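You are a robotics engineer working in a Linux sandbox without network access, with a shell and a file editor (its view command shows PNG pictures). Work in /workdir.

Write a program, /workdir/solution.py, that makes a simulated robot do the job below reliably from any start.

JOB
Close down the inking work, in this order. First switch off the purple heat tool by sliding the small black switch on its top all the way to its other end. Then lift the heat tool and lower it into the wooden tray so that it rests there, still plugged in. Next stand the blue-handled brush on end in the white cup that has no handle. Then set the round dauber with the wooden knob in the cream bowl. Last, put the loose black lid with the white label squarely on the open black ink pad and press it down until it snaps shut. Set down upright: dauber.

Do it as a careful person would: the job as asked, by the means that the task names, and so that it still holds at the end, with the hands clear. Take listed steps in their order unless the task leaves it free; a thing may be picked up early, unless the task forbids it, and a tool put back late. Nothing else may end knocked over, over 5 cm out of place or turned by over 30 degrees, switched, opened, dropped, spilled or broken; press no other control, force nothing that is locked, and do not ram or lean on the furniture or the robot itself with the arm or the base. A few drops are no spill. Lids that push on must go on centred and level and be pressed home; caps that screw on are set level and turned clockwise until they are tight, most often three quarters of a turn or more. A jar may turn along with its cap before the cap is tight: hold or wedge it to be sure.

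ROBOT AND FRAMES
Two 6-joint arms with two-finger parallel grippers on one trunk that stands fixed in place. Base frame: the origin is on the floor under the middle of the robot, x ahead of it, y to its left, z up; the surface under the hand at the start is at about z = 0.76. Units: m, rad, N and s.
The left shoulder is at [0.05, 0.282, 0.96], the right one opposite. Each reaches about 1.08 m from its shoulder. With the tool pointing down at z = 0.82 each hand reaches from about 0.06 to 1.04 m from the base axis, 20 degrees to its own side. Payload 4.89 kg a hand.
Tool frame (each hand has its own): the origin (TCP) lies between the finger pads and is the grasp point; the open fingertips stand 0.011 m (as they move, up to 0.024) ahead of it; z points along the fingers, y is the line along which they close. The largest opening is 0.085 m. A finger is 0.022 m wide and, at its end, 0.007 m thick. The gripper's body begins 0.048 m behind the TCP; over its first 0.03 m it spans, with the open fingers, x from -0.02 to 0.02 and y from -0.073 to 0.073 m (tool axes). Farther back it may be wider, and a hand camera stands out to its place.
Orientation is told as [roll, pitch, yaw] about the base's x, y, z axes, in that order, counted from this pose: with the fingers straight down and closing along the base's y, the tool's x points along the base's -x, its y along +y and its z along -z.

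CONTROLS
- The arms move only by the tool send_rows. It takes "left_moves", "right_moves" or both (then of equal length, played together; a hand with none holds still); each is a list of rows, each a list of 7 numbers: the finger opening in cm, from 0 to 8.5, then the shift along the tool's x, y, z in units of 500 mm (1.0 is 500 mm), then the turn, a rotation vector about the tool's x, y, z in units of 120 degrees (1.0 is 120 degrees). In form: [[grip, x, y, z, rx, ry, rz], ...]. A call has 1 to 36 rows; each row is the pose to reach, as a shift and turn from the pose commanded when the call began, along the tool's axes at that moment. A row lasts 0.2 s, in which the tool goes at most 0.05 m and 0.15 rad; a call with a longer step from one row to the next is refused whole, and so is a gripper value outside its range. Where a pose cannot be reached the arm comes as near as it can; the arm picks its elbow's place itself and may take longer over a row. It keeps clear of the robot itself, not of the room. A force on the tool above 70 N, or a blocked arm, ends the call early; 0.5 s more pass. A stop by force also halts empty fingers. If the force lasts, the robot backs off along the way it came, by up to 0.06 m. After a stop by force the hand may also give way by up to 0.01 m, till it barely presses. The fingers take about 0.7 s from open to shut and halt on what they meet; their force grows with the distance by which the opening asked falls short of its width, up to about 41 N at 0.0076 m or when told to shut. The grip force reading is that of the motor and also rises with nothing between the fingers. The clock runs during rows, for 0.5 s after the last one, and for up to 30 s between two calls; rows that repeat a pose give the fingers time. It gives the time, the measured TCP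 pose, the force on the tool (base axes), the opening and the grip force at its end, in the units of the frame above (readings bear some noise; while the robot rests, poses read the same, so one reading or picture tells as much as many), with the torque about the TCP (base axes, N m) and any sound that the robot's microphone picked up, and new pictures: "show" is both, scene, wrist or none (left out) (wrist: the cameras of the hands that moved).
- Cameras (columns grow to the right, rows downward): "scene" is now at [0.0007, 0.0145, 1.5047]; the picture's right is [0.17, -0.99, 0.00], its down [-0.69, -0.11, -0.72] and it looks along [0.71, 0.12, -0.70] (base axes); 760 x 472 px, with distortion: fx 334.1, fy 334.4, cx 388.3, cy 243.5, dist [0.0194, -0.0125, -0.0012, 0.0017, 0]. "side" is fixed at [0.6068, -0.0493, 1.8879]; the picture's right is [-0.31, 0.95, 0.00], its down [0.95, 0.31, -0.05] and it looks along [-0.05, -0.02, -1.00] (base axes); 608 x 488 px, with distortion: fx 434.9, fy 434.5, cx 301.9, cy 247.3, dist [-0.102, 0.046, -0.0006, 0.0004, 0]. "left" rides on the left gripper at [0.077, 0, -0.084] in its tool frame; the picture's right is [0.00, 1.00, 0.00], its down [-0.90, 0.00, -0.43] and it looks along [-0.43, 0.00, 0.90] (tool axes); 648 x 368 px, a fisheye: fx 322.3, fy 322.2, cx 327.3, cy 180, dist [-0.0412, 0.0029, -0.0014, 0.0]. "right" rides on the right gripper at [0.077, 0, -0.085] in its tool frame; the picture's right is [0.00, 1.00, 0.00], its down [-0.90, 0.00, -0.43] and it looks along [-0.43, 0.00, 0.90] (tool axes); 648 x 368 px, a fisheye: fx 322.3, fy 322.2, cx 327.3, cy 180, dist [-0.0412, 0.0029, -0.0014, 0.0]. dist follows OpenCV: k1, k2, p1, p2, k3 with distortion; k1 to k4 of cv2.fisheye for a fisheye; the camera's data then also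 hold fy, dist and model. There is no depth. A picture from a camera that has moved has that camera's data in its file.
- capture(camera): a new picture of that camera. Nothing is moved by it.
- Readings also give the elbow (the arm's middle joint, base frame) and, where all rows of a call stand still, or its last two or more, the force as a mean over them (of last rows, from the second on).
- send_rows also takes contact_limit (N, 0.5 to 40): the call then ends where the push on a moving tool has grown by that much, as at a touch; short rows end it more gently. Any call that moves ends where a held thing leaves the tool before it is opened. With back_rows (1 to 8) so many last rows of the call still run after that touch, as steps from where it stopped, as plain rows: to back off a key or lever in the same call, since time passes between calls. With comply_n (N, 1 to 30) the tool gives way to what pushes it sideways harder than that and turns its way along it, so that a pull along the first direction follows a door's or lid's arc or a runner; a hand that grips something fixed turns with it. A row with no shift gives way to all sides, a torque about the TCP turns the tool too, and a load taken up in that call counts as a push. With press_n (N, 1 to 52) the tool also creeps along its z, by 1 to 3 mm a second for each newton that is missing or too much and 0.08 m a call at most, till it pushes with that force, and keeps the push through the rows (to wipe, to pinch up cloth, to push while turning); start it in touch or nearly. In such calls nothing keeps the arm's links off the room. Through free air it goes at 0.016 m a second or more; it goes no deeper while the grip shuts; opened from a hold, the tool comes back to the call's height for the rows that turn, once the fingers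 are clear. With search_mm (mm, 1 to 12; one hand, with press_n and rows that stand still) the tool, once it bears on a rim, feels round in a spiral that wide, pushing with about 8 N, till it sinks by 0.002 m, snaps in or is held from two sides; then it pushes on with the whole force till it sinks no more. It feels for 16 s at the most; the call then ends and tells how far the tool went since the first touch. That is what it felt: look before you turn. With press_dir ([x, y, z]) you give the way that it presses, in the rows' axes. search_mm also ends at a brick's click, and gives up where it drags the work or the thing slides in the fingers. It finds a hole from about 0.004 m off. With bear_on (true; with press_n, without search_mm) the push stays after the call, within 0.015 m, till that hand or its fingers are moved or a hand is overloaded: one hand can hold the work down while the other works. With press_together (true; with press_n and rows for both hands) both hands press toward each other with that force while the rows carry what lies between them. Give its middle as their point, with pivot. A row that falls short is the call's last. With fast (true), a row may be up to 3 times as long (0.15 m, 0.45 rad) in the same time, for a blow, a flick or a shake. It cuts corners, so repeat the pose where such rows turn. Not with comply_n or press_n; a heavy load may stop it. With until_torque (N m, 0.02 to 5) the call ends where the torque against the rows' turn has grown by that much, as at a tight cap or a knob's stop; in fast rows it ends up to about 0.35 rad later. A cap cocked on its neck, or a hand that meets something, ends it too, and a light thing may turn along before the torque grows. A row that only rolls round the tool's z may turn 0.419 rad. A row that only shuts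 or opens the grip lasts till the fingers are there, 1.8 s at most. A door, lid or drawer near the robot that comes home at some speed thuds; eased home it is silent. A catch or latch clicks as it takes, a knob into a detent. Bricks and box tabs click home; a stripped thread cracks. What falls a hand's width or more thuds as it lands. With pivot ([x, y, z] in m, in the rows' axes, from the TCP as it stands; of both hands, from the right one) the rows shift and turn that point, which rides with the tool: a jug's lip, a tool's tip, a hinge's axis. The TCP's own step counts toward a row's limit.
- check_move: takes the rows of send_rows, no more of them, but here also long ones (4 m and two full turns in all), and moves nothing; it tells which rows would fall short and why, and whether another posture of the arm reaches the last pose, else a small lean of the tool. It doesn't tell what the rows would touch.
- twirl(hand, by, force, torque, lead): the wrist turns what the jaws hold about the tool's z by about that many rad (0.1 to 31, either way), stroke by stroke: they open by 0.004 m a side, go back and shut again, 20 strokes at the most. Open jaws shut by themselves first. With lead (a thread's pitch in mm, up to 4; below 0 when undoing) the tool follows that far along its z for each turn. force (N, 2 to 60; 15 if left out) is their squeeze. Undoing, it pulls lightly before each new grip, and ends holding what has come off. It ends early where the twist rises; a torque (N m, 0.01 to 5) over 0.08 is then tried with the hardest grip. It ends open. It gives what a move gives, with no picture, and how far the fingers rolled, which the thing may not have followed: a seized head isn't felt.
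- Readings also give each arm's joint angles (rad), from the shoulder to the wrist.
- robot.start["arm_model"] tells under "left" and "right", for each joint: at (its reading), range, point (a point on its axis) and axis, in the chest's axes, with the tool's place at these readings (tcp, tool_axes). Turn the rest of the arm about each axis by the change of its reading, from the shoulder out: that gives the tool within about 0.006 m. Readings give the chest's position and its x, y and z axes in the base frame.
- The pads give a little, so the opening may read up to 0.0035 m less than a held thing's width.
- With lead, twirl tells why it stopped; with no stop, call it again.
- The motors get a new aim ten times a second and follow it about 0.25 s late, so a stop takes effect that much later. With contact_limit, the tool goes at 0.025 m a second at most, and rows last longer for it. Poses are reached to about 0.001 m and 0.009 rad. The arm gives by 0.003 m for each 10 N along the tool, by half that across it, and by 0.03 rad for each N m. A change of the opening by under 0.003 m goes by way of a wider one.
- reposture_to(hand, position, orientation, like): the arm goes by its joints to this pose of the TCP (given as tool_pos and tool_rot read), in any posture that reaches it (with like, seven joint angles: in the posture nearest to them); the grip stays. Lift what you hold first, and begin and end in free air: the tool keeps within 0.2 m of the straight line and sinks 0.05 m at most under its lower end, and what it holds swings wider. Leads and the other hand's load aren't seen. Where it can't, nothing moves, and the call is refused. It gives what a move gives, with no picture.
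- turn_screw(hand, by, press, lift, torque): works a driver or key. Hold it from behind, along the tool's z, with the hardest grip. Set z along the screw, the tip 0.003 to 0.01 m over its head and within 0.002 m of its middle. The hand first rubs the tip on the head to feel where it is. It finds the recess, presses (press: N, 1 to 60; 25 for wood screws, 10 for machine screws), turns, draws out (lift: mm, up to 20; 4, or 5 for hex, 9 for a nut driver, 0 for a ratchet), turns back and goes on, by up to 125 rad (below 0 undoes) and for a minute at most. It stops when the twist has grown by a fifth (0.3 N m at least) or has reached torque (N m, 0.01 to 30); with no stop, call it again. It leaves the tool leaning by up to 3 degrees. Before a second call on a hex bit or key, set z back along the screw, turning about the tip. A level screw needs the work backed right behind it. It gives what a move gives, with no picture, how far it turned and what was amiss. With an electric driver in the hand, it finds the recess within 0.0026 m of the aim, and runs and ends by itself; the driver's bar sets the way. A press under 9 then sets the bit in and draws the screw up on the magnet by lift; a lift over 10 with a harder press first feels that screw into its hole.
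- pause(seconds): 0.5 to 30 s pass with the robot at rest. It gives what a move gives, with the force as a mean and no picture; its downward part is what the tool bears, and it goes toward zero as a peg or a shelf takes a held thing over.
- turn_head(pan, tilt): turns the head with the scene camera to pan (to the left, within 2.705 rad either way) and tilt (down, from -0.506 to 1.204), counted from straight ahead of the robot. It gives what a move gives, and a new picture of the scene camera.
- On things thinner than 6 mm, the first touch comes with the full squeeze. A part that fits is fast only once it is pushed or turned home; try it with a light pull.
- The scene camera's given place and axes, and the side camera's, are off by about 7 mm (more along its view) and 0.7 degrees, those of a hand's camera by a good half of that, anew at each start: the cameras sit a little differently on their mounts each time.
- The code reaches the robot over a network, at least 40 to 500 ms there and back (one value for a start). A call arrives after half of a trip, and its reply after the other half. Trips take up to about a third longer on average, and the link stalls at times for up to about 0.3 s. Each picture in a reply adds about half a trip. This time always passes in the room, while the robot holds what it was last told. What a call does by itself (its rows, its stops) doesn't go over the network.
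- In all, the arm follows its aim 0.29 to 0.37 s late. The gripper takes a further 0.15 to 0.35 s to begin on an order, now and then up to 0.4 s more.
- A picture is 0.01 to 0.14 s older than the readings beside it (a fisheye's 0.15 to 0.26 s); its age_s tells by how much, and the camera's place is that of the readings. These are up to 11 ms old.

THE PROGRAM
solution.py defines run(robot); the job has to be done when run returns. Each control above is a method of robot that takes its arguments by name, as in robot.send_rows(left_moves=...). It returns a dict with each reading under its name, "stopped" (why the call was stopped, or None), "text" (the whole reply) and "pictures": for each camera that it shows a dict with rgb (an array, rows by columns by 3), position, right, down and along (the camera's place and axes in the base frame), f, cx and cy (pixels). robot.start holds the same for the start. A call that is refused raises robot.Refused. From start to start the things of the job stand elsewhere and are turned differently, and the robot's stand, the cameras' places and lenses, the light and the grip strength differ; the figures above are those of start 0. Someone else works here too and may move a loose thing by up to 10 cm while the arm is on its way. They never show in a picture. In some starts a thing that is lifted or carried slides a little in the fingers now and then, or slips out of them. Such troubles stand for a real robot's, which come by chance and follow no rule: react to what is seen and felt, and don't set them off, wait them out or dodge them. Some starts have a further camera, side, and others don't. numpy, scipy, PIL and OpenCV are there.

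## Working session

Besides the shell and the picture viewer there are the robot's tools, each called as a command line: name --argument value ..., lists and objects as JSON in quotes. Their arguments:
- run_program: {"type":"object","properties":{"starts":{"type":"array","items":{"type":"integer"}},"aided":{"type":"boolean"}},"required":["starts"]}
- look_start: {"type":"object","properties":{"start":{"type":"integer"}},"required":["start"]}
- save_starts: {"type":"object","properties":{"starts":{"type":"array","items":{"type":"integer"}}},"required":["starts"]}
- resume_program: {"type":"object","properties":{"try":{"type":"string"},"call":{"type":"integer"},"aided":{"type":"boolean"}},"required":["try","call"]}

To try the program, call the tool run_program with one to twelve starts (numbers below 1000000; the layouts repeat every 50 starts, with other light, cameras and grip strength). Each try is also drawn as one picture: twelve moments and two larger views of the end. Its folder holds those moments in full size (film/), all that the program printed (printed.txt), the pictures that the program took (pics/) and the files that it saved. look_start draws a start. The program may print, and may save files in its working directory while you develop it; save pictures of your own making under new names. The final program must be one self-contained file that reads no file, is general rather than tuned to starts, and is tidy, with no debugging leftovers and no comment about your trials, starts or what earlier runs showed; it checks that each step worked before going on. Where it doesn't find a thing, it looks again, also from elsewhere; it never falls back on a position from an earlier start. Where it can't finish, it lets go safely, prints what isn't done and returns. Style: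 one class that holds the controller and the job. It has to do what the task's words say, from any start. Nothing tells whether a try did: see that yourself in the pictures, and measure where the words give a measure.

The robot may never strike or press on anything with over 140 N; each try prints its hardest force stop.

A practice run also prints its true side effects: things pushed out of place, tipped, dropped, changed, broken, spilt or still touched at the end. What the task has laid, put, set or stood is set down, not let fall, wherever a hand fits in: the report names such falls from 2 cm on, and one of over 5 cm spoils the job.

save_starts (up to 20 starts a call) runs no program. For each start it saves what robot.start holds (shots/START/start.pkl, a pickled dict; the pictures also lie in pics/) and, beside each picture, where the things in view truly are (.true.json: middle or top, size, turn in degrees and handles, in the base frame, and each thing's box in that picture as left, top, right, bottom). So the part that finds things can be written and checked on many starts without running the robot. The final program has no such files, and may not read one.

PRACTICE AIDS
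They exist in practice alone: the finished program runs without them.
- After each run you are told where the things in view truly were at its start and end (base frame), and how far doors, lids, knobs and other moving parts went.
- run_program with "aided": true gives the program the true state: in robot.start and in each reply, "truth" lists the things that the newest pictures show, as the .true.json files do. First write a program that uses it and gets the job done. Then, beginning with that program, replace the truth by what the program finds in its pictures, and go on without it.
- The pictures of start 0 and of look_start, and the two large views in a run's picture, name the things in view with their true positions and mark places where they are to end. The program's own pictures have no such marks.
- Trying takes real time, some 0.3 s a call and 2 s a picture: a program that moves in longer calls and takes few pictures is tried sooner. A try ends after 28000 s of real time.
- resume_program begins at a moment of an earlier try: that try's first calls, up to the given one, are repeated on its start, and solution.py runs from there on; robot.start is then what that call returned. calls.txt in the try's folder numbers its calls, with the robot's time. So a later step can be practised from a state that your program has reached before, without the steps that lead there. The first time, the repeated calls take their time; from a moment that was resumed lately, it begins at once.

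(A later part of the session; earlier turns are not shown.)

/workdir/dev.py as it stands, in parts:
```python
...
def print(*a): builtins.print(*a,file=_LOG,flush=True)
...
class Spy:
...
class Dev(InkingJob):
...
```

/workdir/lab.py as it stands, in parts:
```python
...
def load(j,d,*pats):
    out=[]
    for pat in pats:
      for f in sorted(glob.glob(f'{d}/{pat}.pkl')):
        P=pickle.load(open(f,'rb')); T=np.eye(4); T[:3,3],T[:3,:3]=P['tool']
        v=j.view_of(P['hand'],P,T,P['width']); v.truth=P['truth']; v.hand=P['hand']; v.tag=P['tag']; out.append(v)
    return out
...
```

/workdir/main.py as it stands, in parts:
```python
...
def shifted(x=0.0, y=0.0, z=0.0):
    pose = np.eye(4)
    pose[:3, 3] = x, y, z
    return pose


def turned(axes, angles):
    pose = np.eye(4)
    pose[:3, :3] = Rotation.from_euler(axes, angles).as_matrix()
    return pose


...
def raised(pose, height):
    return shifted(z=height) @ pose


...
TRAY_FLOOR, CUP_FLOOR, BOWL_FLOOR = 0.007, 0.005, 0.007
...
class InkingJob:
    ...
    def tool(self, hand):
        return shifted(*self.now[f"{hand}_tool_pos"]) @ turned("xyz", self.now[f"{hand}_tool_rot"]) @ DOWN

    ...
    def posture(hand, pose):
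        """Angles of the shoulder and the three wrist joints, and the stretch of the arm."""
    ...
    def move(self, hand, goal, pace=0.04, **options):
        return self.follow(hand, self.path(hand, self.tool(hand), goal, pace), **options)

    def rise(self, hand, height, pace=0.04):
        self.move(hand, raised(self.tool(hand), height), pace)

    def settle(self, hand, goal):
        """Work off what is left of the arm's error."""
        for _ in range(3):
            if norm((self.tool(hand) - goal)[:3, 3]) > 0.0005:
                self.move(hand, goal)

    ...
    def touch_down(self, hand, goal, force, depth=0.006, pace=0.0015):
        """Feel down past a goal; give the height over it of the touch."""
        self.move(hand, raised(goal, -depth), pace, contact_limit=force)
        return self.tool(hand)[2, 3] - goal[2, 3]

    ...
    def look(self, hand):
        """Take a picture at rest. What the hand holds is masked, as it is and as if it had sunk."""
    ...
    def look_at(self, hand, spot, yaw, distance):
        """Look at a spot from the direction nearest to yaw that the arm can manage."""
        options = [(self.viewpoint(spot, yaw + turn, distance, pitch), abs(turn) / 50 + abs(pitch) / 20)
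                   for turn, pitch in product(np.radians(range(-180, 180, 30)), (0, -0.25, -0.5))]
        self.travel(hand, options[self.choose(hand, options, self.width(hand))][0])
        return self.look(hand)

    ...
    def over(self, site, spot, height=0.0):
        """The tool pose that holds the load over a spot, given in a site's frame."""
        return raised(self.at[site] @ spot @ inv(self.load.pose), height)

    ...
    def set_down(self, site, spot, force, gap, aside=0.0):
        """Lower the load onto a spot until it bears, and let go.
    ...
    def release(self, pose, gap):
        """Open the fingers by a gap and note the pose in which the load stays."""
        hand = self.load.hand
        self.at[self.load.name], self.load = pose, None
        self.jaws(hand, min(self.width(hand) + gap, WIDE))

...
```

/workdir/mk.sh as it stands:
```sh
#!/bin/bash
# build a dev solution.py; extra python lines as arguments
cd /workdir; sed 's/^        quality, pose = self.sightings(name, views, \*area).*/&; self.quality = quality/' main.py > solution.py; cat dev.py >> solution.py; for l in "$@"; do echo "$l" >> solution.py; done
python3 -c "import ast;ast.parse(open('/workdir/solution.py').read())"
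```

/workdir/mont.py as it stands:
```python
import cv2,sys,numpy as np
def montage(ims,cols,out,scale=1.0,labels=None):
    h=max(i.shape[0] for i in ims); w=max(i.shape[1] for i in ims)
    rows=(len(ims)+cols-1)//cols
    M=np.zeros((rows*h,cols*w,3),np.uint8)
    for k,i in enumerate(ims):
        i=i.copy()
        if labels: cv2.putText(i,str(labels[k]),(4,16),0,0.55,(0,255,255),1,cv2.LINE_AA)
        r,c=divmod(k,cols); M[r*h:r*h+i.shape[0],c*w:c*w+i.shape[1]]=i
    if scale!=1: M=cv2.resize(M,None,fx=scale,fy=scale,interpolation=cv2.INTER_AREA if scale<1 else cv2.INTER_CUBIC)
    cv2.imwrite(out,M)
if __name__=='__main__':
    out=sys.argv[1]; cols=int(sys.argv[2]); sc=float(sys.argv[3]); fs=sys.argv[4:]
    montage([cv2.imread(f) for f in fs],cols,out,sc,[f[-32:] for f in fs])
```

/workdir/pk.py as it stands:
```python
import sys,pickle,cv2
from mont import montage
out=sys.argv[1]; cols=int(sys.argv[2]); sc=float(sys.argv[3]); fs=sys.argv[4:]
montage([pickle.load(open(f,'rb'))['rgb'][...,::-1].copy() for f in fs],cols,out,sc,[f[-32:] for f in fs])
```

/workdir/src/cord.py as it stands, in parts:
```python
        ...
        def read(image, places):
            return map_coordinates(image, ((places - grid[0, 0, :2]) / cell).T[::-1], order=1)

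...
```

View /workdir/runs/032_start212/film.png

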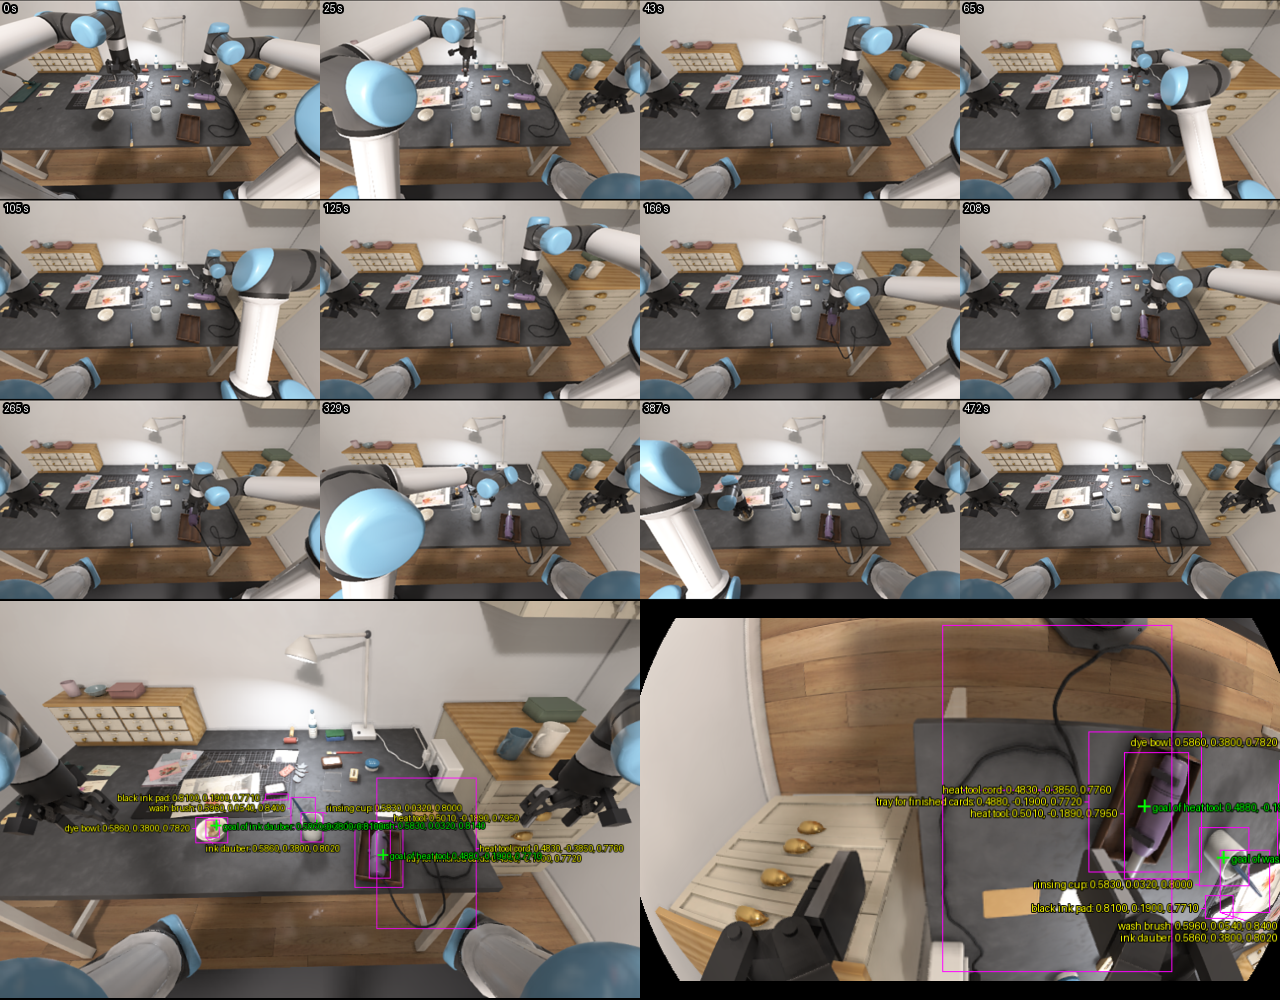

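```bash
cd /workdir && python3 pk.py v/a.png 2 1.0 runs/032_start212/2[4-9]_*.pkl && python3 - <<'E'
import pickle,glob
for f in sorted(glob.glob('/workdir/runs/032_start212/2[3-8]_*.pkl')):
    P=pickle.load(open(f,'rb')); t=P['truth']
    print(f[-28:],P['tool'][0].round(4),round(P['width'],4),{k:(t[k]['centre'],t[k].get('yaw'),t[k].get('tilt')) for k in ('heat tool','heat tool switch','tray for finished cards') if k in t})
E
```

```text
start212/23_pick-descend.pkl [ 0.7582 -0.3402  0.7866] 0.0721 {'heat tool': ([0.76, -0.325, 0.788], -103.0, 0), 'heat tool switch': ([0.758, -0.338, 0.82], None, None), 'tray for finished cards': ([0.486, -0.184, 0.772], -14.0, 0)}
rt212/24_stow_tool-bring.pkl [ 0.4462 -0.1745  0.8629] 0.0503 {'heat tool': ([0.46, -0.178, 0.863], 166.0, 0), 'heat tool switch': ([0.448, -0.175, 0.895], None, None), 'tray for finished cards': ([0.486, -0.184, 0.772], -14.0, 0)}
12/25_stow_tool-set_down.pkl [ 0.4858 -0.183   0.8233] 0.0503 {'heat tool': ([0.5, -0.187, 0.824], 166.0, 1), 'heat tool switch': ([0.488, -0.183, 0.856], None, None), 'tray for finished cards': ([0.486, -0.184, 0.772], -14.0, 0)}
12/26_is_in_tray-look_at.pkl [ 0.4848 -0.1941  0.9471] 0.0703 {'heat tool': ([0.505, -0.152, 0.794], 176.0, 92), 'heat tool switch': ([0.495, -0.12, 0.792], None, None), 'tray for finished cards': ([0.487, -0.183, 0.772], -14.0, 0)}
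12/27_is_in_tray-look_at.pkl [ 0.4766 -0.1798  0.9461] 0.0703 {'heat tool': ([0.505, -0.152, 0.794], 176.0, 92), 'heat tool switch': ([0.495, -0.12, 0.792], None, None), 'tray for finished cards': ([0.487, -0.183, 0.772], -14.0, 0)}
212/28_find_near-look_at.pkl [ 0.4979 -0.1854  0.9661] 0.0703 {'heat tool': ([0.505, -0.152, 0.794], 176.0, 92), 'heat tool switch': ([0.495, -0.12, 0.792], None, None), 'tray for finished cards': ([0.487, -0.183, 0.772], -14.0, 0)}
```

View /workdir/v/a.png

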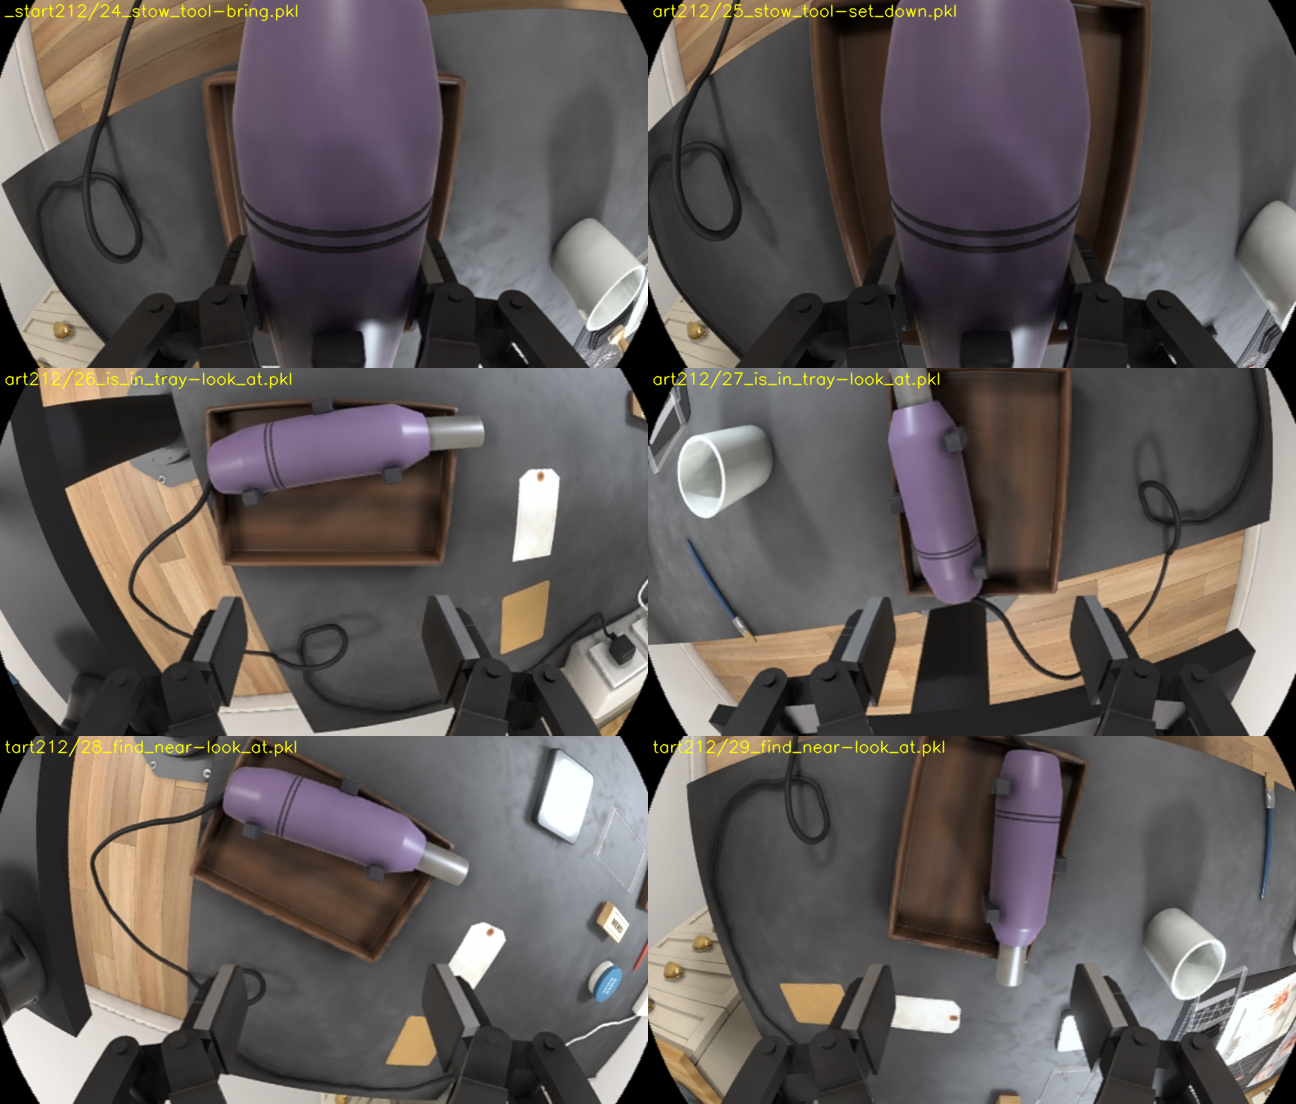

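```bash
cd /workdir && python3 - <<'E'
import pickle,glob,re,numpy as np
for d in sorted(glob.glob('runs/03[12]_start*')):
    log=open(d+'/log.txt').read(); seg=log[log.index('STEP stow_tool'):log.index('RESULT stow_tool')]
    touch=re.findall(r'touch (\S+) (\S+)',seg); cord=re.findall(r'cord \[(.*?)\]',seg)
    out=[]
    for f in (sorted(glob.glob(d+'/*stow_tool-set_down.pkl'))[0],sorted(glob.glob(d+'/*is_in_tray*.pkl'))[0] if '210' not in d else sorted(glob.glob(d+'/*is_in_tray*.pkl'))[-1]):
        t=pickle.load(open(f,'rb'))['truth']; h,s,tr=t['heat tool'],t['heat tool switch'],t['tray for finished cards']
        a=np.radians(h['yaw']); R=np.array([[np.cos(a),np.sin(a)],[-np.sin(a),np.cos(a)]])
        off=R@np.subtract(h['centre'],tr['centre'])[:2]*1000; sw=R@np.subtract(s['centre'],h['centre'])[:2]*1000
        out.append(f"off {off[0]:5.1f} {off[1]:5.1f} z {h['centre'][2]} tilt {h['tilt']:2d} sw {sw[0]:4.1f} {sw[1]:4.1f}")
    print(d[-3:],out[0][:15],touch[0],out[1],'yaw',h['yaw'],cord[0])
t=pickle.load(open(f,'rb'))['truth']; print(t['heat tool'],t['tray for finished cards'])
E
```

```text
200 off -11.0  -2.0 ('0.6', 'True') off  -8.0   0.1 z 0.794 tilt  0 sw 14.0 -0.2 yaw -89.0  -61. -141. -182. -182. -262. -199.
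201 off -12.4   0.6 ('0.2', 'True') off  -7.0   1.1 z 0.794 tilt  0 sw 13.6  0.0 yaw 17.0   48.  -61. -135. -141. -227. -169.
202 off  -8.9   0.4 ('4.3', 'True') off  -6.7   0.5 z 0.794 tilt  1 sw 13.0  0.3 yaw -59.0   -0. -109. -195. -138. -161. -189.
203 off -10.0  -1.9 ('0.6', 'True') off -10.2   1.3 z 0.795 tilt  0 sw 13.0 -0.1 yaw -112.0  -98. -150. -190. -184. -258. -195.
204 off -10.3   1.8 ('0.3', 'True') off -10.2   0.8 z 0.796 tilt  1 sw 12.2 -0.5 yaw -97.0  -87. -144. -190. -190. -265. -190.
205 off  -9.2   0.5 ('0.7', 'True') off -10.6   1.9 z 0.796 tilt  6 sw 12.0  3.7 yaw -136.0   30.  -84. -153. -159. -239. -193.
206 off -12.3  -1.3 ('0.9', 'True') off  -9.2  -0.9 z 0.796 tilt  0 sw 12.0 -0.5 yaw 7.0   27.  -99. -157. -179. -242. -191.
207 off -13.4  -1.2 ('1.9', 'True') off  -7.0  -1.9 z 0.794 tilt  0 sw 13.5  0.2 yaw -139.0  54. 186. 220. 243. 151. 203.
208 off -12.3   1.1 ('1.3', 'True') off -10.4   1.2 z 0.796 tilt  1 sw 13.3 -0.7 yaw 170.0 -155. -121. -150. -184. -287. -201.
209 off -15.6  -0.5 ('2.4', 'True') off -12.8  -0.1 z 0.797 tilt  1 sw 12.8  0.1 yaw -52.0  -92. -115. -167. -190. -293. -213.
210 off  -7.0  -0.5 ('0.4', 'True') off  -9.0  -0.6 z 0.795 tilt  0 sw 13.0 -0.1 yaw -94.0   18.  -97. -166. -172. -258. -212.
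211 off -11.2  -0.4 ('-0.3', 'True') off  -9.0   0.4 z 0.795 tilt  5 sw 12.6  3.1 yaw -81.0  -11. -114. -171. -183. -257. -212.
212 off -14.3  -0.5 ('3.2', 'True') off -15.8 -32.2 z 0.794 tilt 92 sw 12.2 -31.2 yaw 176.0 -125. -131. -188. -211. -251. -291.
213 off  -9.8  -0.5 ('0.8', 'True') off  -6.7  -0.1 z 0.794 tilt  0 sw 12.5 -0.4 yaw -27.0 -100. -146. -191. -191. -272. -203.
214 off -12.4  -0.2 ('1.6', 'True') off -12.1   0.8 z 0.796 tilt  1 sw 12.4  0.2 yaw -167.0  -99. -127. -185. -202. -276. -202.
215 off -11.0  -3.0 ('0.1', 'True') off  -9.0  -3.0 z 0.796 tilt  7 sw 12.0 -4.0 yaw -90.0 -117. -128. -168. -202. -243. -283.
216 off -14.3   0.8 ('1.5', 'True') off  -7.2   0.8 z 0.794 tilt  0 sw 13.1  0.3 yaw 170.0  64. 184. 213. 230. 162. 202.
217 off -15.0  -0.3 ('1.2', 'True') off -12.0  -0.3 z 0.796 tilt  1 sw 12.0  0.3 yaw -96.0 118. 204. 221. 232. 141. 204.
218 off  -9.5   2.5 ('0.5', 'True') off  -9.0  -0.6 z 0.795 tilt  1 sw 13.0  1.3 yaw -100.0  -39. -108. -159. -159. -216. -165.
219 off -13.0   1.5 ('2.5', 'True') off -10.0   1.2 z 0.796 tilt  9 sw 12.9 -5.2 yaw -179.0  -94. -135. -192. -198. -278. -215.
220 off -11.0   2.2 ('1.0', 'True') off -10.0   1.2 z 0.796 tilt  1 sw 13.0  0.8 yaw -89.0  -44. -112. -170. -175. -238. -181.
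221 off -11.3   1.2 ('1.3', 'True') off -10.0  -0.4 z 0.796 tilt  7 sw 13.7 -4.1 yaw -98.0 -102. -125. -177. -183. -223. -257.
222 off -14.5   0.7 ('1.5', 'True') off -10.9  -1.5 z 0.796 tilt  8 sw 13.3 -4.1 yaw 167.0 -105. -134. -174. -191. -288. -214.
223 off -11.0   0.5 ('1.6', 'True') off  -9.4  -1.6 z 0.796 tilt  7 sw 13.7 -3.2 yaw -81.0 -102. -142. -188. -200. -297. -217.
{'name': 'heat tool', 'centre': [0.437, -0.098, 0.796], 'size': [0.204, 0.052, 0.056], 'yaw': -81.0, 'tilt': 7, 'foot_top_z': [0.764, 0.827]} {'name': 'tray for finished cards', 'centre': [0.44, -0.107, 0.772], 'size': [0.2, 0.14, 0.025], 'yaw': -82.0, 'tilt': 0, 'foot_top_z': [0.76, 0.785]}
```

```bash
cd /workdir && cat > x1.py <<'E'

def restore(robot,f):
    spy=Spy(robot); j=spy.job=Dev(spy); P=pickle.load(open(f,'rb'))
    j.at=dict(P['at']); j.mount[P['hand']]=P['mount']
    if P['load']: j.load=SimpleNamespace(**P['load']); j.opening[P['hand']]=0
    j.n=80
    return spy,j
def state(spy,tag):
    t=spy.truth; h,s,tr=t['heat tool'],t['heat tool switch'],t['tray for finished cards']
    a=np.radians(h['yaw']); R=np.array([[np.cos(a),np.sin(a)],[-np.sin(a),np.cos(a)]])
    off=R@np.subtract(h['centre'],tr['centre'])[:2]*1000; sw=R@np.subtract(s['centre'],h['centre'])[:2]*1000
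    builtins.print(tag,f"off {off[0]:5.1f} {off[1]:5.1f} z {h['centre'][2]} tilt {h['tilt']:2d} sw {sw[0]:4.1f} {sw[1]:4.1f} yaw {h['yaw']} tray {tr['centre']} {tr['yaw']}")
def torque(j,tag,n=8):
    T=[];F=[]
    for _ in range(n):
        o=j.robot.pause(seconds=0.5); T.append(o['right_ft_torque']); F.append(o['right_wrist_force'])
    R=j.tool('right')[:3,:3]; T=np.array(T)@R; F=np.array(F)@R
    builtins.print(tag,'torque(tool axes)',T.mean(0).round(3).tolist(),T.std(0).round(3).tolist(),'F',F.mean(0).round(2).tolist())
def run(robot):
    spy,j=restore(robot,'/workdir/runs/032_start212/25_stow_tool-set_down.pkl'); hand='right'
    torque(j,'held')
    spots=[turned('z',flip+ANG)@shifted(OFF,0,TRAY_FLOOR+0.03) for flip in (0,np.pi)]
    spot=min(spots,key=lambda spot: norm((j.over('tray',spot)-j.tool(hand))[:3,:3]))
    j.move(hand,j.over('tray',spot,0.03)); torque(j,'turned')
    builtins.print('touch',j.touch_down(hand,j.over('tray',spot),5,0.008)); j.look(hand); state(spy,'down')
    j.release(j.at['tray']@spot,0.02); j.look(hand); state(spy,'open')
    j.rise(hand,0.08); torque(j,'free'); j.look_at(hand,j.at['tray'][:3,3],0,0.3); state(spy,'end')
E
./mk.sh "$(cat x1.py)" "ANG=0.42; OFF=-0.011"
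```

```text
(no output)
```

resume_program --try "032_start212" --call 94 --aided true

```text
start 212: the program ran to its end; ended at 214 s after 35 calls; force stops 0; side effects: heat tool tipped; picture: runs/033_start212/film.png
truly, at the start (base frame, m): heat tool switch middle [0.76, -0.326, 0.82], slid to 0.012 (shut 0.0, open 0.012); heat tool middle [0.76, -0.325, 0.788], turned -102.0 degrees; tray for finished cards middle [0.486, -0.184, 0.772], turned -14.0 degrees; wash brush middle [0.45, 0.189, 0.765], turned 10.0 degrees; rinsing cup middle [0.583, 0.032, 0.8], turned -96.0 degrees; ink dauber middle [0.81, 0.191, 0.814], turned -90.0 degrees; dye bowl middle [0.586, 0.38, 0.782], turned -22.0 degrees; black ink pad middle [0.81, 0.191, 0.771], turned -74.0 degrees; white tag middle [0.69, -0.26, 0.76], turned -96.0 degrees; kraft backing card middle [0.685, -0.4, 0.76], turned -86.0 degrees; heat tool cord middle [0.59, -0.466, 0.765]; ink pad lid middle [0.72, -0.04, 0.766], turned -90.0 degrees; square acrylic block middle [0.702, 0.178, 0.77], turned -77.0 degrees; long lettering stamp middle [0.702, 0.178, 0.764], turned 103.0 degrees; heat tool plug middle [0.845, -0.473, 0.835], turned 180.0 degrees; wooden stamp middle [0.9, -0.145, 0.772], turned -10.0 degrees
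truly, at the end (base frame, m): heat tool switch middle [0.477, -0.136, 0.779], slid to 0.0 (shut 0.0, open 0.012); heat tool middle [0.496, -0.161, 0.795], turned -167.0 degrees; tray for finished cards middle [0.483, -0.181, 0.772], turned -14.0 degrees; wash brush middle [0.45, 0.189, 0.765], turned 10.0 degrees; rinsing cup middle [0.583, 0.032, 0.8], turned -96.0 degrees; ink dauber middle [0.81, 0.191, 0.814], turned -90.0 degrees; dye bowl middle [0.586, 0.38, 0.782], turned -22.0 degrees; black ink pad middle [0.81, 0.191, 0.771], turned -74.0 degrees; heat tool cord middle [0.486, -0.398, 0.78]; white tag middle [0.69, -0.26, 0.76], turned -96.0 degrees; ink pad lid middle [0.72, -0.04, 0.766], turned -90.0 degrees; kraft backing card middle [0.684, -0.4, 0.76], turned -86.0 degrees
truly, parts that move: heat tool switch slides from 0 (shut) to 12 (open) mm: 12 at the start, -0 to 12 on the way, 0 at the end
held torque(tool axes) [0.053, 0.003, -0.024] [0.024, 0.011, 0.02] F [-0.04, -0.14, 2.66]
turned torque(tool axes) [0.039, 0.044, -0.023] [0.015, 0.018, 0.026] F [-0.22, 0.25, 2.56]
touch 0.005067568483198448
down off -15.5  -1.1 z 0.798 tilt  2 sw 12.4  0.7 yaw -169.0 tray [0.486, -0.184, 0.772] -14.0
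open off -11.9  -8.9 z 0.802 tilt 30 sw 12.1 -16.6 yaw -169.0 tray [0.486, -0.184, 0.772] -14.0
free torque(tool axes) [-0.005, -0.007, 0.008] [0.017, 0.018, 0.015] F [-0.31, -0.17, -0.13]
end off -17.2 -16.6 z 0.795 tilt 117 sw 12.9 -28.6 yaw -167.0 tray [0.483, -0.181, 0.772] -14.0
```

```bash
cd /workdir && python3 - <<'E'
s=open('x1.py').read()
i=s.index('def run(robot)')
open('x0.py','w').write(s[:i])
open('x2.py','w').write(s[:i]+'''def run(robot):
    spy,j=restore(robot,'/workdir/runs/032_start212/25_stow_tool-set_down.pkl'); hand='right'
    home=j.tool(hand); builtins.print(j.posture(hand,home))
    j.robot.turn_head(pan=-0.6,tilt=0.95)
    for h in (0,0.1,0.2,0.27,0.34,0):
        j.move(hand,raised(home,h),0.02); torque(j,f'h {h}',10)
        cv2.imwrite(f'h{len(globals().setdefault("L",[]))}.png',j.robot.capture(camera='scene')['pictures']['scene']['rgb'][...,::-1]); L.append(h)
''')
E
./mk.sh "$(cat x2.py)"
```

```text
(no output)
```

resume_program --try "032_start212" --call 94 --aided true

```text
start 212: the program ran to its end; ended at 255 s after 73 calls; force stops 0; side effects: heat tool is still touched; picture: runs/034_start212/film.png
truly, at the start (base frame, m): heat tool switch middle [0.76, -0.326, 0.82], slid to 0.012 (shut 0.0, open 0.012); heat tool middle [0.76, -0.325, 0.788], turned -102.0 degrees; tray for finished cards middle [0.486, -0.184, 0.772], turned -14.0 degrees; wash brush middle [0.45, 0.189, 0.765], turned 10.0 degrees; rinsing cup middle [0.583, 0.032, 0.8], turned -96.0 degrees; ink dauber middle [0.81, 0.191, 0.814], turned -90.0 degrees; dye bowl middle [0.586, 0.38, 0.782], turned -22.0 degrees; black ink pad middle [0.81, 0.191, 0.771], turned -74.0 degrees; white tag middle [0.69, -0.26, 0.76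], turned -96.0 degrees; kraft backing card middle [0.685, -0.4, 0.76], turned -86.0 degrees; heat tool cord middle [0.59, -0.466, 0.765]; ink pad lid middle [0.72, -0.04, 0.766], turned -90.0 degrees; square acrylic block middle [0.702, 0.178, 0.77], turned -77.0 degrees; long lettering stamp middle [0.702, 0.178, 0.764], turned 103.0 degrees; heat tool plug middle [0.845, -0.473, 0.835], turned 180.0 degrees; wooden stamp middle [0.9, -0.145, 0.772], turned -10.0 degrees
truly, at the end (base frame, m): heat tool switch middle [0.489, -0.182, 0.857], slid to 0.0 (shut 0.0, open 0.012); heat tool middle [0.501, -0.185, 0.825], turned 166.0 degrees; tray for finished cards middle [0.486, -0.184, 0.772], turned -14.0 degrees; wash brush middle [0.45, 0.189, 0.765], turned 10.0 degrees; rinsing cup middle [0.583, 0.032, 0.8], turned -96.0 degrees; ink dauber middle [0.81, 0.191, 0.814], turned -90.0 degrees; dye bowl middle [0.586, 0.38, 0.782], turned -22.0 degrees; black ink pad middle [0.81, 0.191, 0.771], turned -74.0 degrees; heat tool cord middle [0.477, -0.347, 0.768]; white tag middle [0.69, -0.26, 0.76], turned -96.0 degrees; ink pad lid middle [0.72, -0.04, 0.766], turned -90.0 degrees; kraft backing card middle [0.684, -0.4, 0.76], turned -86.0 degrees; long acrylic block middle [0.87, -0.05, 0.765], turned -6.0 degrees; wooden stamp middle [0.9, -0.145, 0.772], turned -10.0 degrees; square acrylic block middle [0.702, 0.178, 0.77], turned -77.0 degrees; long lettering stamp middle [0.702, 0.178, 0.764], turned 103.0 degrees
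truly, parts that move: heat tool switch slides from 0 (shut) to 12 (open) mm: 12 at the start, 0 to 12 on the way, 0 at the end
(array([ 0.2,  0. , -0. , -0.5]), np.float64(0.38562938230478183))
h 0 torque(tool axes) [0.046, -0.001, -0.026] [0.015, 0.023, 0.018] F [-0.09, -0.04, 2.15]
h 0.1 torque(tool axes) [0.036, -0.024, -0.018] [0.019, 0.022, 0.015] F [-0.17, -0.18, 2.54]
h 0.2 torque(tool axes) [0.023, -0.034, -0.022] [0.018, 0.017, 0.026] F [-0.26, -0.44, 2.38]
h 0.27 torque(tool axes) [0.021, -0.041, -0.011] [0.017, 0.019, 0.029] F [-0.14, -0.49, 2.58]
h 0.34 torque(tool axes) [0.013, -0.066, -0.02] [0.016, 0.021, 0.02] F [-0.26, 0.11, 2.88]
h 0 torque(tool axes) [0.024, 0.016, -0.018] [0.013, 0.014, 0.011] F [0.1, -0.49, 2.33]
```

```bash
cd /workdir && cat mont.py && python3 - <<'E'
import cv2,glob,pickle
from mont import montage
d=sorted(glob.glob('runs/0*'))[-1]
ims=[cv2.imread(f)[40:440,160:680] for f in sorted(glob.glob(d+'/h?.png'))]
montage(ims,3,'v/a.png',0.85,[str(i) for i in range(len(ims))])
E
python3 pk.py v/b.png 2 0.9 runs/032_start212/{17,18}_*.pkl
```

```text
import cv2,sys,numpy as np
def montage(ims,cols,out,scale=1.0,labels=None):
    h=max(i.shape[0] for i in ims); w=max(i.shape[1] for i in ims)
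    rows=(len(ims)+cols-1)//cols
    M=np.zeros((rows*h,cols*w,3),np.uint8)
    for k,i in enumerate(ims):
        i=i.copy()
        if labels: cv2.putText(i,str(labels[k]),(4,16),0,0.55,(0,255,255),1,cv2.LINE_AA)
        r,c=divmod(k,cols); M[r*h:r*h+i.shape[0],c*w:c*w+i.shape[1]]=i
    if scale!=1: M=cv2.resize(M,None,fx=scale,fy=scale,interpolation=cv2.INTER_AREA if scale<1 else cv2.INTER_CUBIC)
    cv2.imwrite(out,M)
if __name__=='__main__':
    out=sys.argv[1]; cols=int(sys.argv[2]); sc=float(sys.argv[3]); fs=sys.argv[4:]
    montage([cv2.imread(f) for f in fs],cols,out,sc,[f[-32:] for f in fs])
```

View /workdir/v/a.png

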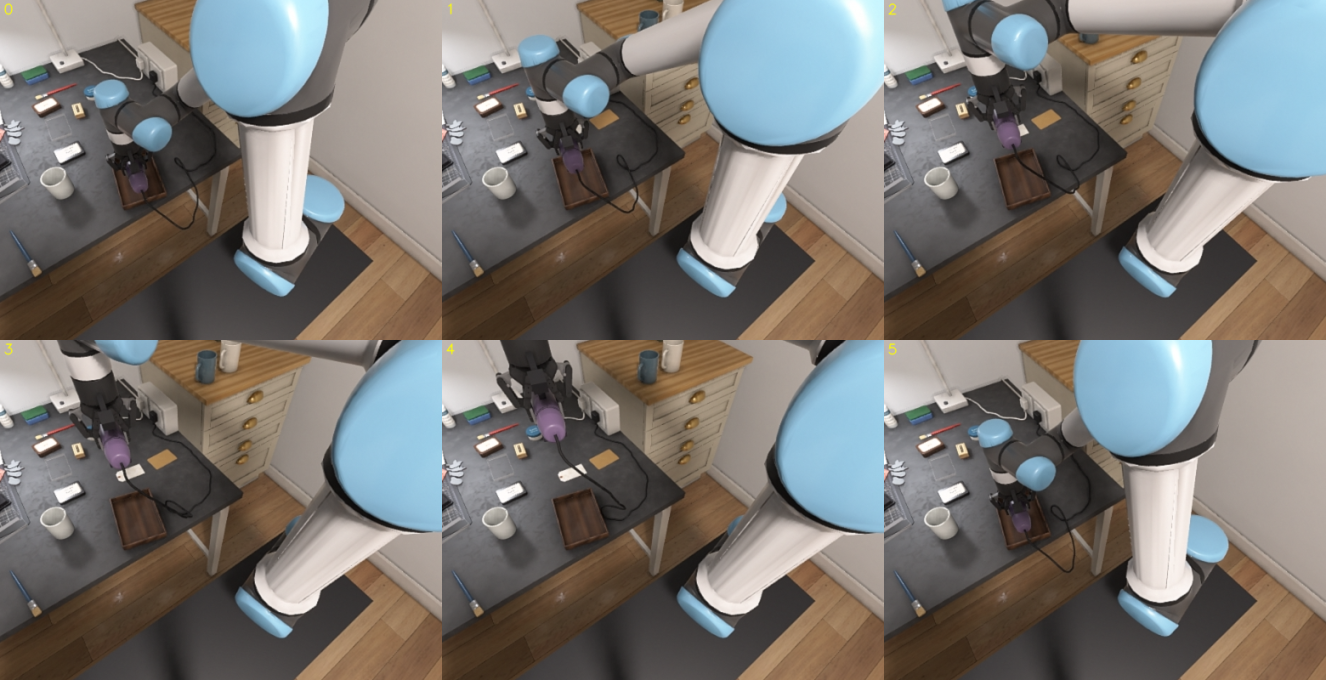

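View /workdir/v/b.png

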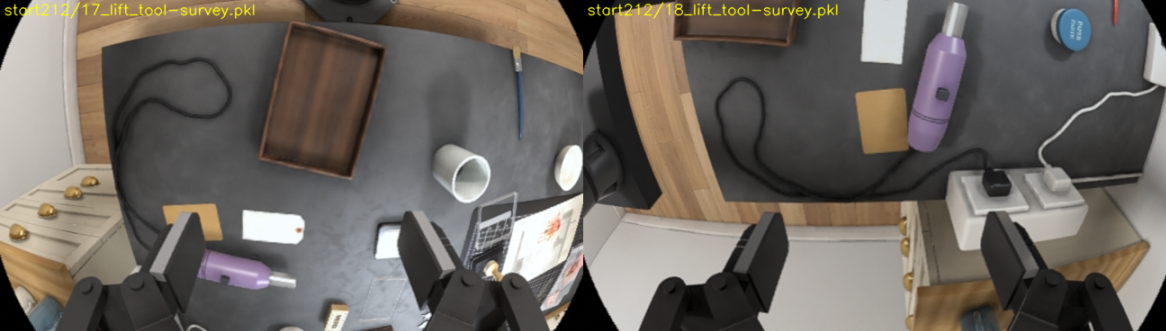

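```bash
cd /workdir && cat x0.py > x3.py && cat >> x3.py <<'E'
def run(robot):
    spy,j=restore(robot,'/workdir/runs/032_start212/25_stow_tool-set_down.pkl'); hand='right'
    home=j.tool(hand); L=[]
    j.robot.turn_head(pan=-0.6,tilt=0.95)
    for h,a in SEQ:
        j.move(hand,shifted(*home[:3,3])@shifted(z=h)@turned('z',a)@shifted(*-home[:3,3])@home,0.02); torque(j,f'h {h} a {a}',10)
        cv2.imwrite(f'h{len(L)}.png',j.robot.capture(camera='scene')['pictures']['scene']['rgb'][...,::-1]); L.append(h)
E
./mk.sh "$(cat x3.py)" "SEQ=[(0.1,0),(0.1,0.8),(0.1,1.6),(0.1,2.64),(0,2.64),(0,3.14)]"
cat > hv.py <<'E'
import cv2,glob
from mont import montage
d=sorted(glob.glob('runs/0*'))[-1]
ims=[cv2.imread(f)[90:400,230:560] for f in sorted(glob.glob(d+'/h?.png'))]
montage(ims,3,'v/a.png',1.0,[str(i) for i in range(len(ims))])
E
```

```text
(no output)
```

resume_program --try "032_start212" --call 94 --aided true

```text
start 212: the program ran to its end; ended at 256 s after 73 calls; force stops 0; side effects: heat tool is still touched; picture: runs/035_start212/film.png
truly, at the start (base frame, m): heat tool switch middle [0.76, -0.326, 0.82], slid to 0.012 (shut 0.0, open 0.012); heat tool middle [0.76, -0.325, 0.788], turned -102.0 degrees; tray for finished cards middle [0.486, -0.184, 0.772], turned -14.0 degrees; wash brush middle [0.45, 0.189, 0.765], turned 10.0 degrees; rinsing cup middle [0.583, 0.032, 0.8], turned -96.0 degrees; ink dauber middle [0.81, 0.191, 0.814], turned -90.0 degrees; dye bowl middle [0.586, 0.38, 0.782], turned -22.0 degrees; black ink pad middle [0.81, 0.191, 0.771], turned -74.0 degrees; white tag middle [0.69, -0.26, 0.76], turned -96.0 degrees; kraft backing card middle [0.685, -0.4, 0.76], turned -86.0 degrees; heat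 tool cord middle [0.59, -0.466, 0.765]; ink pad lid middle [0.72, -0.04, 0.766], turned -90.0 degrees; square acrylic block middle [0.702, 0.178, 0.77], turned -77.0 degrees; long lettering stamp middle [0.702, 0.178, 0.764], turned 103.0 degrees; heat tool plug middle [0.845, -0.473, 0.835], turned 180.0 degrees; wooden stamp middle [0.9, -0.145, 0.772], turned -10.0 degrees
truly, at the end (base frame, m): heat tool switch middle [0.484, -0.184, 0.855], slid to 0.0 (shut 0.0, open 0.012); heat tool middle [0.472, -0.181, 0.823], turned -14.0 degrees; tray for finished cards middle [0.486, -0.184, 0.772], turned -14.0 degrees; wash brush middle [0.45, 0.189, 0.765], turned 10.0 degrees; rinsing cup middle [0.583, 0.032, 0.8], turned -96.0 degrees; ink dauber middle [0.81, 0.191, 0.814], turned -90.0 degrees; dye bowl middle [0.586, 0.38, 0.782], turned -22.0 degrees; black ink pad middle [0.81, 0.191, 0.771], turned -74.0 degrees; heat tool cord middle [0.574, -0.38, 0.768]; white tag middle [0.69, -0.26, 0.76], turned -96.0 degrees; ink pad lid middle [0.72, -0.04, 0.766], turned -90.0 degrees; kraft backing card middle [0.684, -0.4, 0.76], turned -86.0 degrees; long acrylic block middle [0.87, -0.05, 0.765], turned -6.0 degrees; wooden stamp middle [0.9, -0.145, 0.772], turned -10.0 degrees; square acrylic block middle [0.702, 0.178, 0.77], turned -77.0 degrees; long lettering stamp middle [0.702, 0.178, 0.764], turned 103.0 degrees
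truly, parts that move: heat tool switch slides from 0 (shut) to 12 (open) mm: 12 at the start, 0 to 12 on the way, 0 at the end
h 0.1 a 0 torque(tool axes) [0.034, -0.02, -0.024] [0.02, 0.024, 0.009] F [-0.3, 0.0, 2.26]
h 0.1 a 0.8 torque(tool axes) [0.026, 0.021, -0.032] [0.02, 0.014, 0.021] F [-0.09, -0.11, 2.25]
h 0.1 a 1.6 torque(tool axes) [0.004, -0.01, -0.018] [0.019, 0.028, 0.022] F [-0.03, -0.05, 2.51]
h 0.1 a 2.64 torque(tool axes) [0.0, -0.042, 0.032] [0.024, 0.02, 0.018] F [-0.05, 0.09, 2.38]
h 0 a 2.64 torque(tool axes) [-0.003, -0.001, -0.004] [0.021, 0.017, 0.011] F [-0.17, 0.03, 2.3]
h 0 a 3.14 torque(tool axes) [-0.029, -0.015, 0.034] [0.01, 0.015, 0.015] F [-0.03, 0.08, 2.72]
```

```bash
cd /workdir && python3 hv.py
```

```text
(no output)
```

View /workdir/v/a.png

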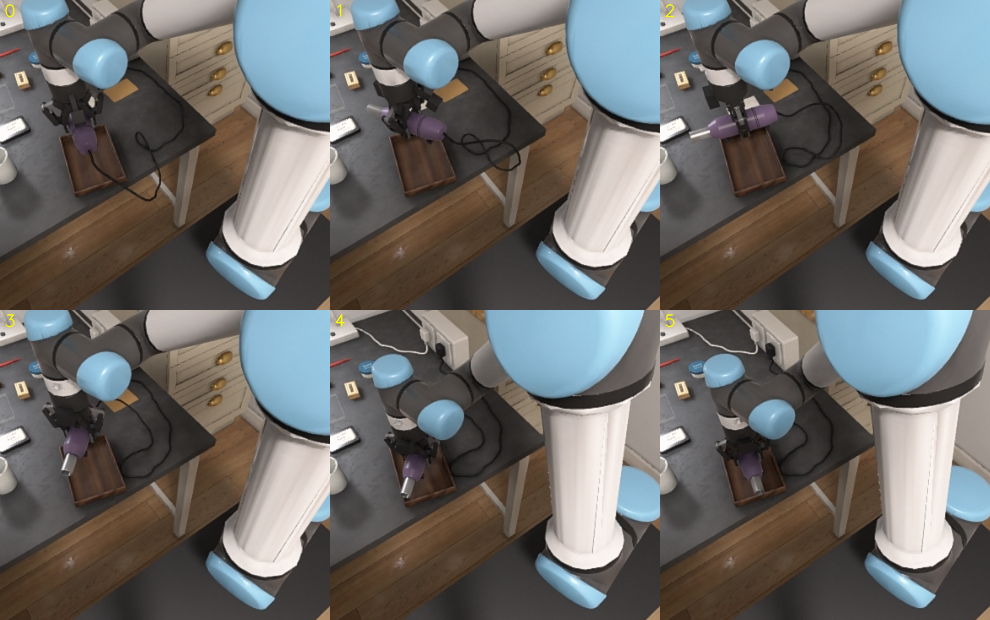

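```bash
cd /workdir && cat x0.py > x4.py && cat >> x4.py <<'E'
def run(robot):
    spy,j=restore(robot,'/workdir/runs/032_start212/25_stow_tool-set_down.pkl'); hand='right'
    j.move(hand,j.over('tray',shifted(0,0,0.037),0.13),0.02)
    for ang in (0,-0.35,-0.5,-0.62):
        row=[]
        for off in np.arange(-0.012,0.0061,0.002):
            spot=turned('z',ang)@shifted(off,0,TRAY_FLOOR+0.03)
            j.move(hand,j.over('tray',spot,0.022)); j.settle(hand,j.over('tray',spot,0.022))
            row.append(round(1000*float(j.touch_down(hand,j.over('tray',spot),2,0.008)),1))
            if abs(off+0.006)<1e-4: j.look(hand); state(spy,f'ang {ang} off -6')
            j.rise(hand,0.02)
        builtins.print(ang,row)
E
./mk.sh "$(cat x4.py)"
```

```text
(no output)
```

resume_program --try "032_start212" --call 94 --aided true

```text
start 212: the program ran to its end; ended at 450 s after 207 calls; force stops 0; side effects: heat tool is still touched; picture: runs/036_start212/film.png
truly, at the start (base frame, m): heat tool switch middle [0.76, -0.326, 0.82], slid to 0.012 (shut 0.0, open 0.012); heat tool middle [0.76, -0.325, 0.788], turned -102.0 degrees; tray for finished cards middle [0.486, -0.184, 0.772], turned -14.0 degrees; wash brush middle [0.45, 0.189, 0.765], turned 10.0 degrees; rinsing cup middle [0.583, 0.032, 0.8], turned -96.0 degrees; ink dauber middle [0.81, 0.191, 0.814], turned -90.0 degrees; dye bowl middle [0.586, 0.38, 0.782], turned -22.0 degrees; black ink pad middle [0.81, 0.191, 0.771], turned -74.0 degrees; white tag middle [0.69, -0.26, 0.76], turned -96.0 degrees; kraft backing card middle [0.685, -0.4, 0.76], turned -86.0 degrees; heat tool cord middle [0.59, -0.466, 0.765]; ink pad lid middle [0.72, -0.04, 0.766],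 turned -90.0 degrees; square acrylic block middle [0.702, 0.178, 0.77], turned -77.0 degrees; long lettering stamp middle [0.702, 0.178, 0.764], turned 103.0 degrees; heat tool plug middle [0.845, -0.473, 0.835], turned 180.0 degrees; wooden stamp middle [0.9, -0.145, 0.772], turned -10.0 degrees
truly, at the end (base frame, m): heat tool switch middle [0.478, -0.171, 0.865], slid to 0.0 (shut 0.0, open 0.012); heat tool middle [0.486, -0.181, 0.833], turned 131.0 degrees; tray for finished cards middle [0.494, -0.194, 0.772], turned -17.0 degrees; wash brush middle [0.45, 0.189, 0.765], turned 10.0 degrees; rinsing cup middle [0.583, 0.032, 0.8], turned -96.0 degrees; ink dauber middle [0.81, 0.191, 0.814], turned -90.0 degrees; dye bowl middle [0.586, 0.38, 0.782], turned -22.0 degrees; black ink pad middle [0.81, 0.191, 0.771], turned -74.0 degrees; heat tool cord middle [0.492, -0.352, 0.779]; white tag middle [0.69, -0.26, 0.76], turned -96.0 degrees; ink pad lid middle [0.72, -0.04, 0.766], turned -90.0 degrees; kraft backing card middle [0.684, -0.4, 0.76], turned -86.0 degrees; long acrylic block middle [0.87, -0.05, 0.765], turned -6.0 degrees; square acrylic block middle [0.702, 0.178, 0.77], turned -77.0 degrees; long lettering stamp middle [0.702, 0.178, 0.764], turned 103.0 degrees; wooden stamp middle [0.9, -0.145, 0.772], turned -10.0 degrees
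truly, parts that move: heat tool switch slides from 0 (shut) to 12 (open) mm: 12 at the start, 0 to 12 on the way, 0 at the end
ang 0 off -6 off  -8.0  -1.0 z 0.796 tilt  1 sw 13.3  0.2 yaw 166.0 tray [0.488, -0.185, 0.772] -14.0
0 [6.4, 4.8, 3.0, 2.4, 1.5, 1.8, 9.0, 8.7, 9.6, 9.8]
ang -0.35 off -6 off  -3.3  -2.2 z 0.796 tilt  0 sw 13.0  0.3 yaw 146.0 tray [0.491, -0.187, 0.772] -14.0
-0.35 [11.9, 8.7, 6.0, 2.9, 3.0, 3.0, 3.1, 2.9, 3.4, 3.2]
ang -0.5 off -6 off  -3.0  -4.1 z 0.803 tilt  1 sw 13.5  0.0 yaw 138.0 tray [0.49, -0.189, 0.772] -15.0
-0.5 [14.6, 14.1, 12.3, 10.0, 6.0, 5.5, 5.2, 6.8, 7.8, 8.2]
ang -0.62 off -6 off   4.4  -2.5 z 0.813 tilt  0 sw 12.8 -0.5 yaw 131.0 tray [0.494, -0.194, 0.772] -17.0
-0.62 [15.1, 14.5, 11.2, 19.8, 19.9, 19.5, 19.9, 19.5, 19.6, 19.6]
```

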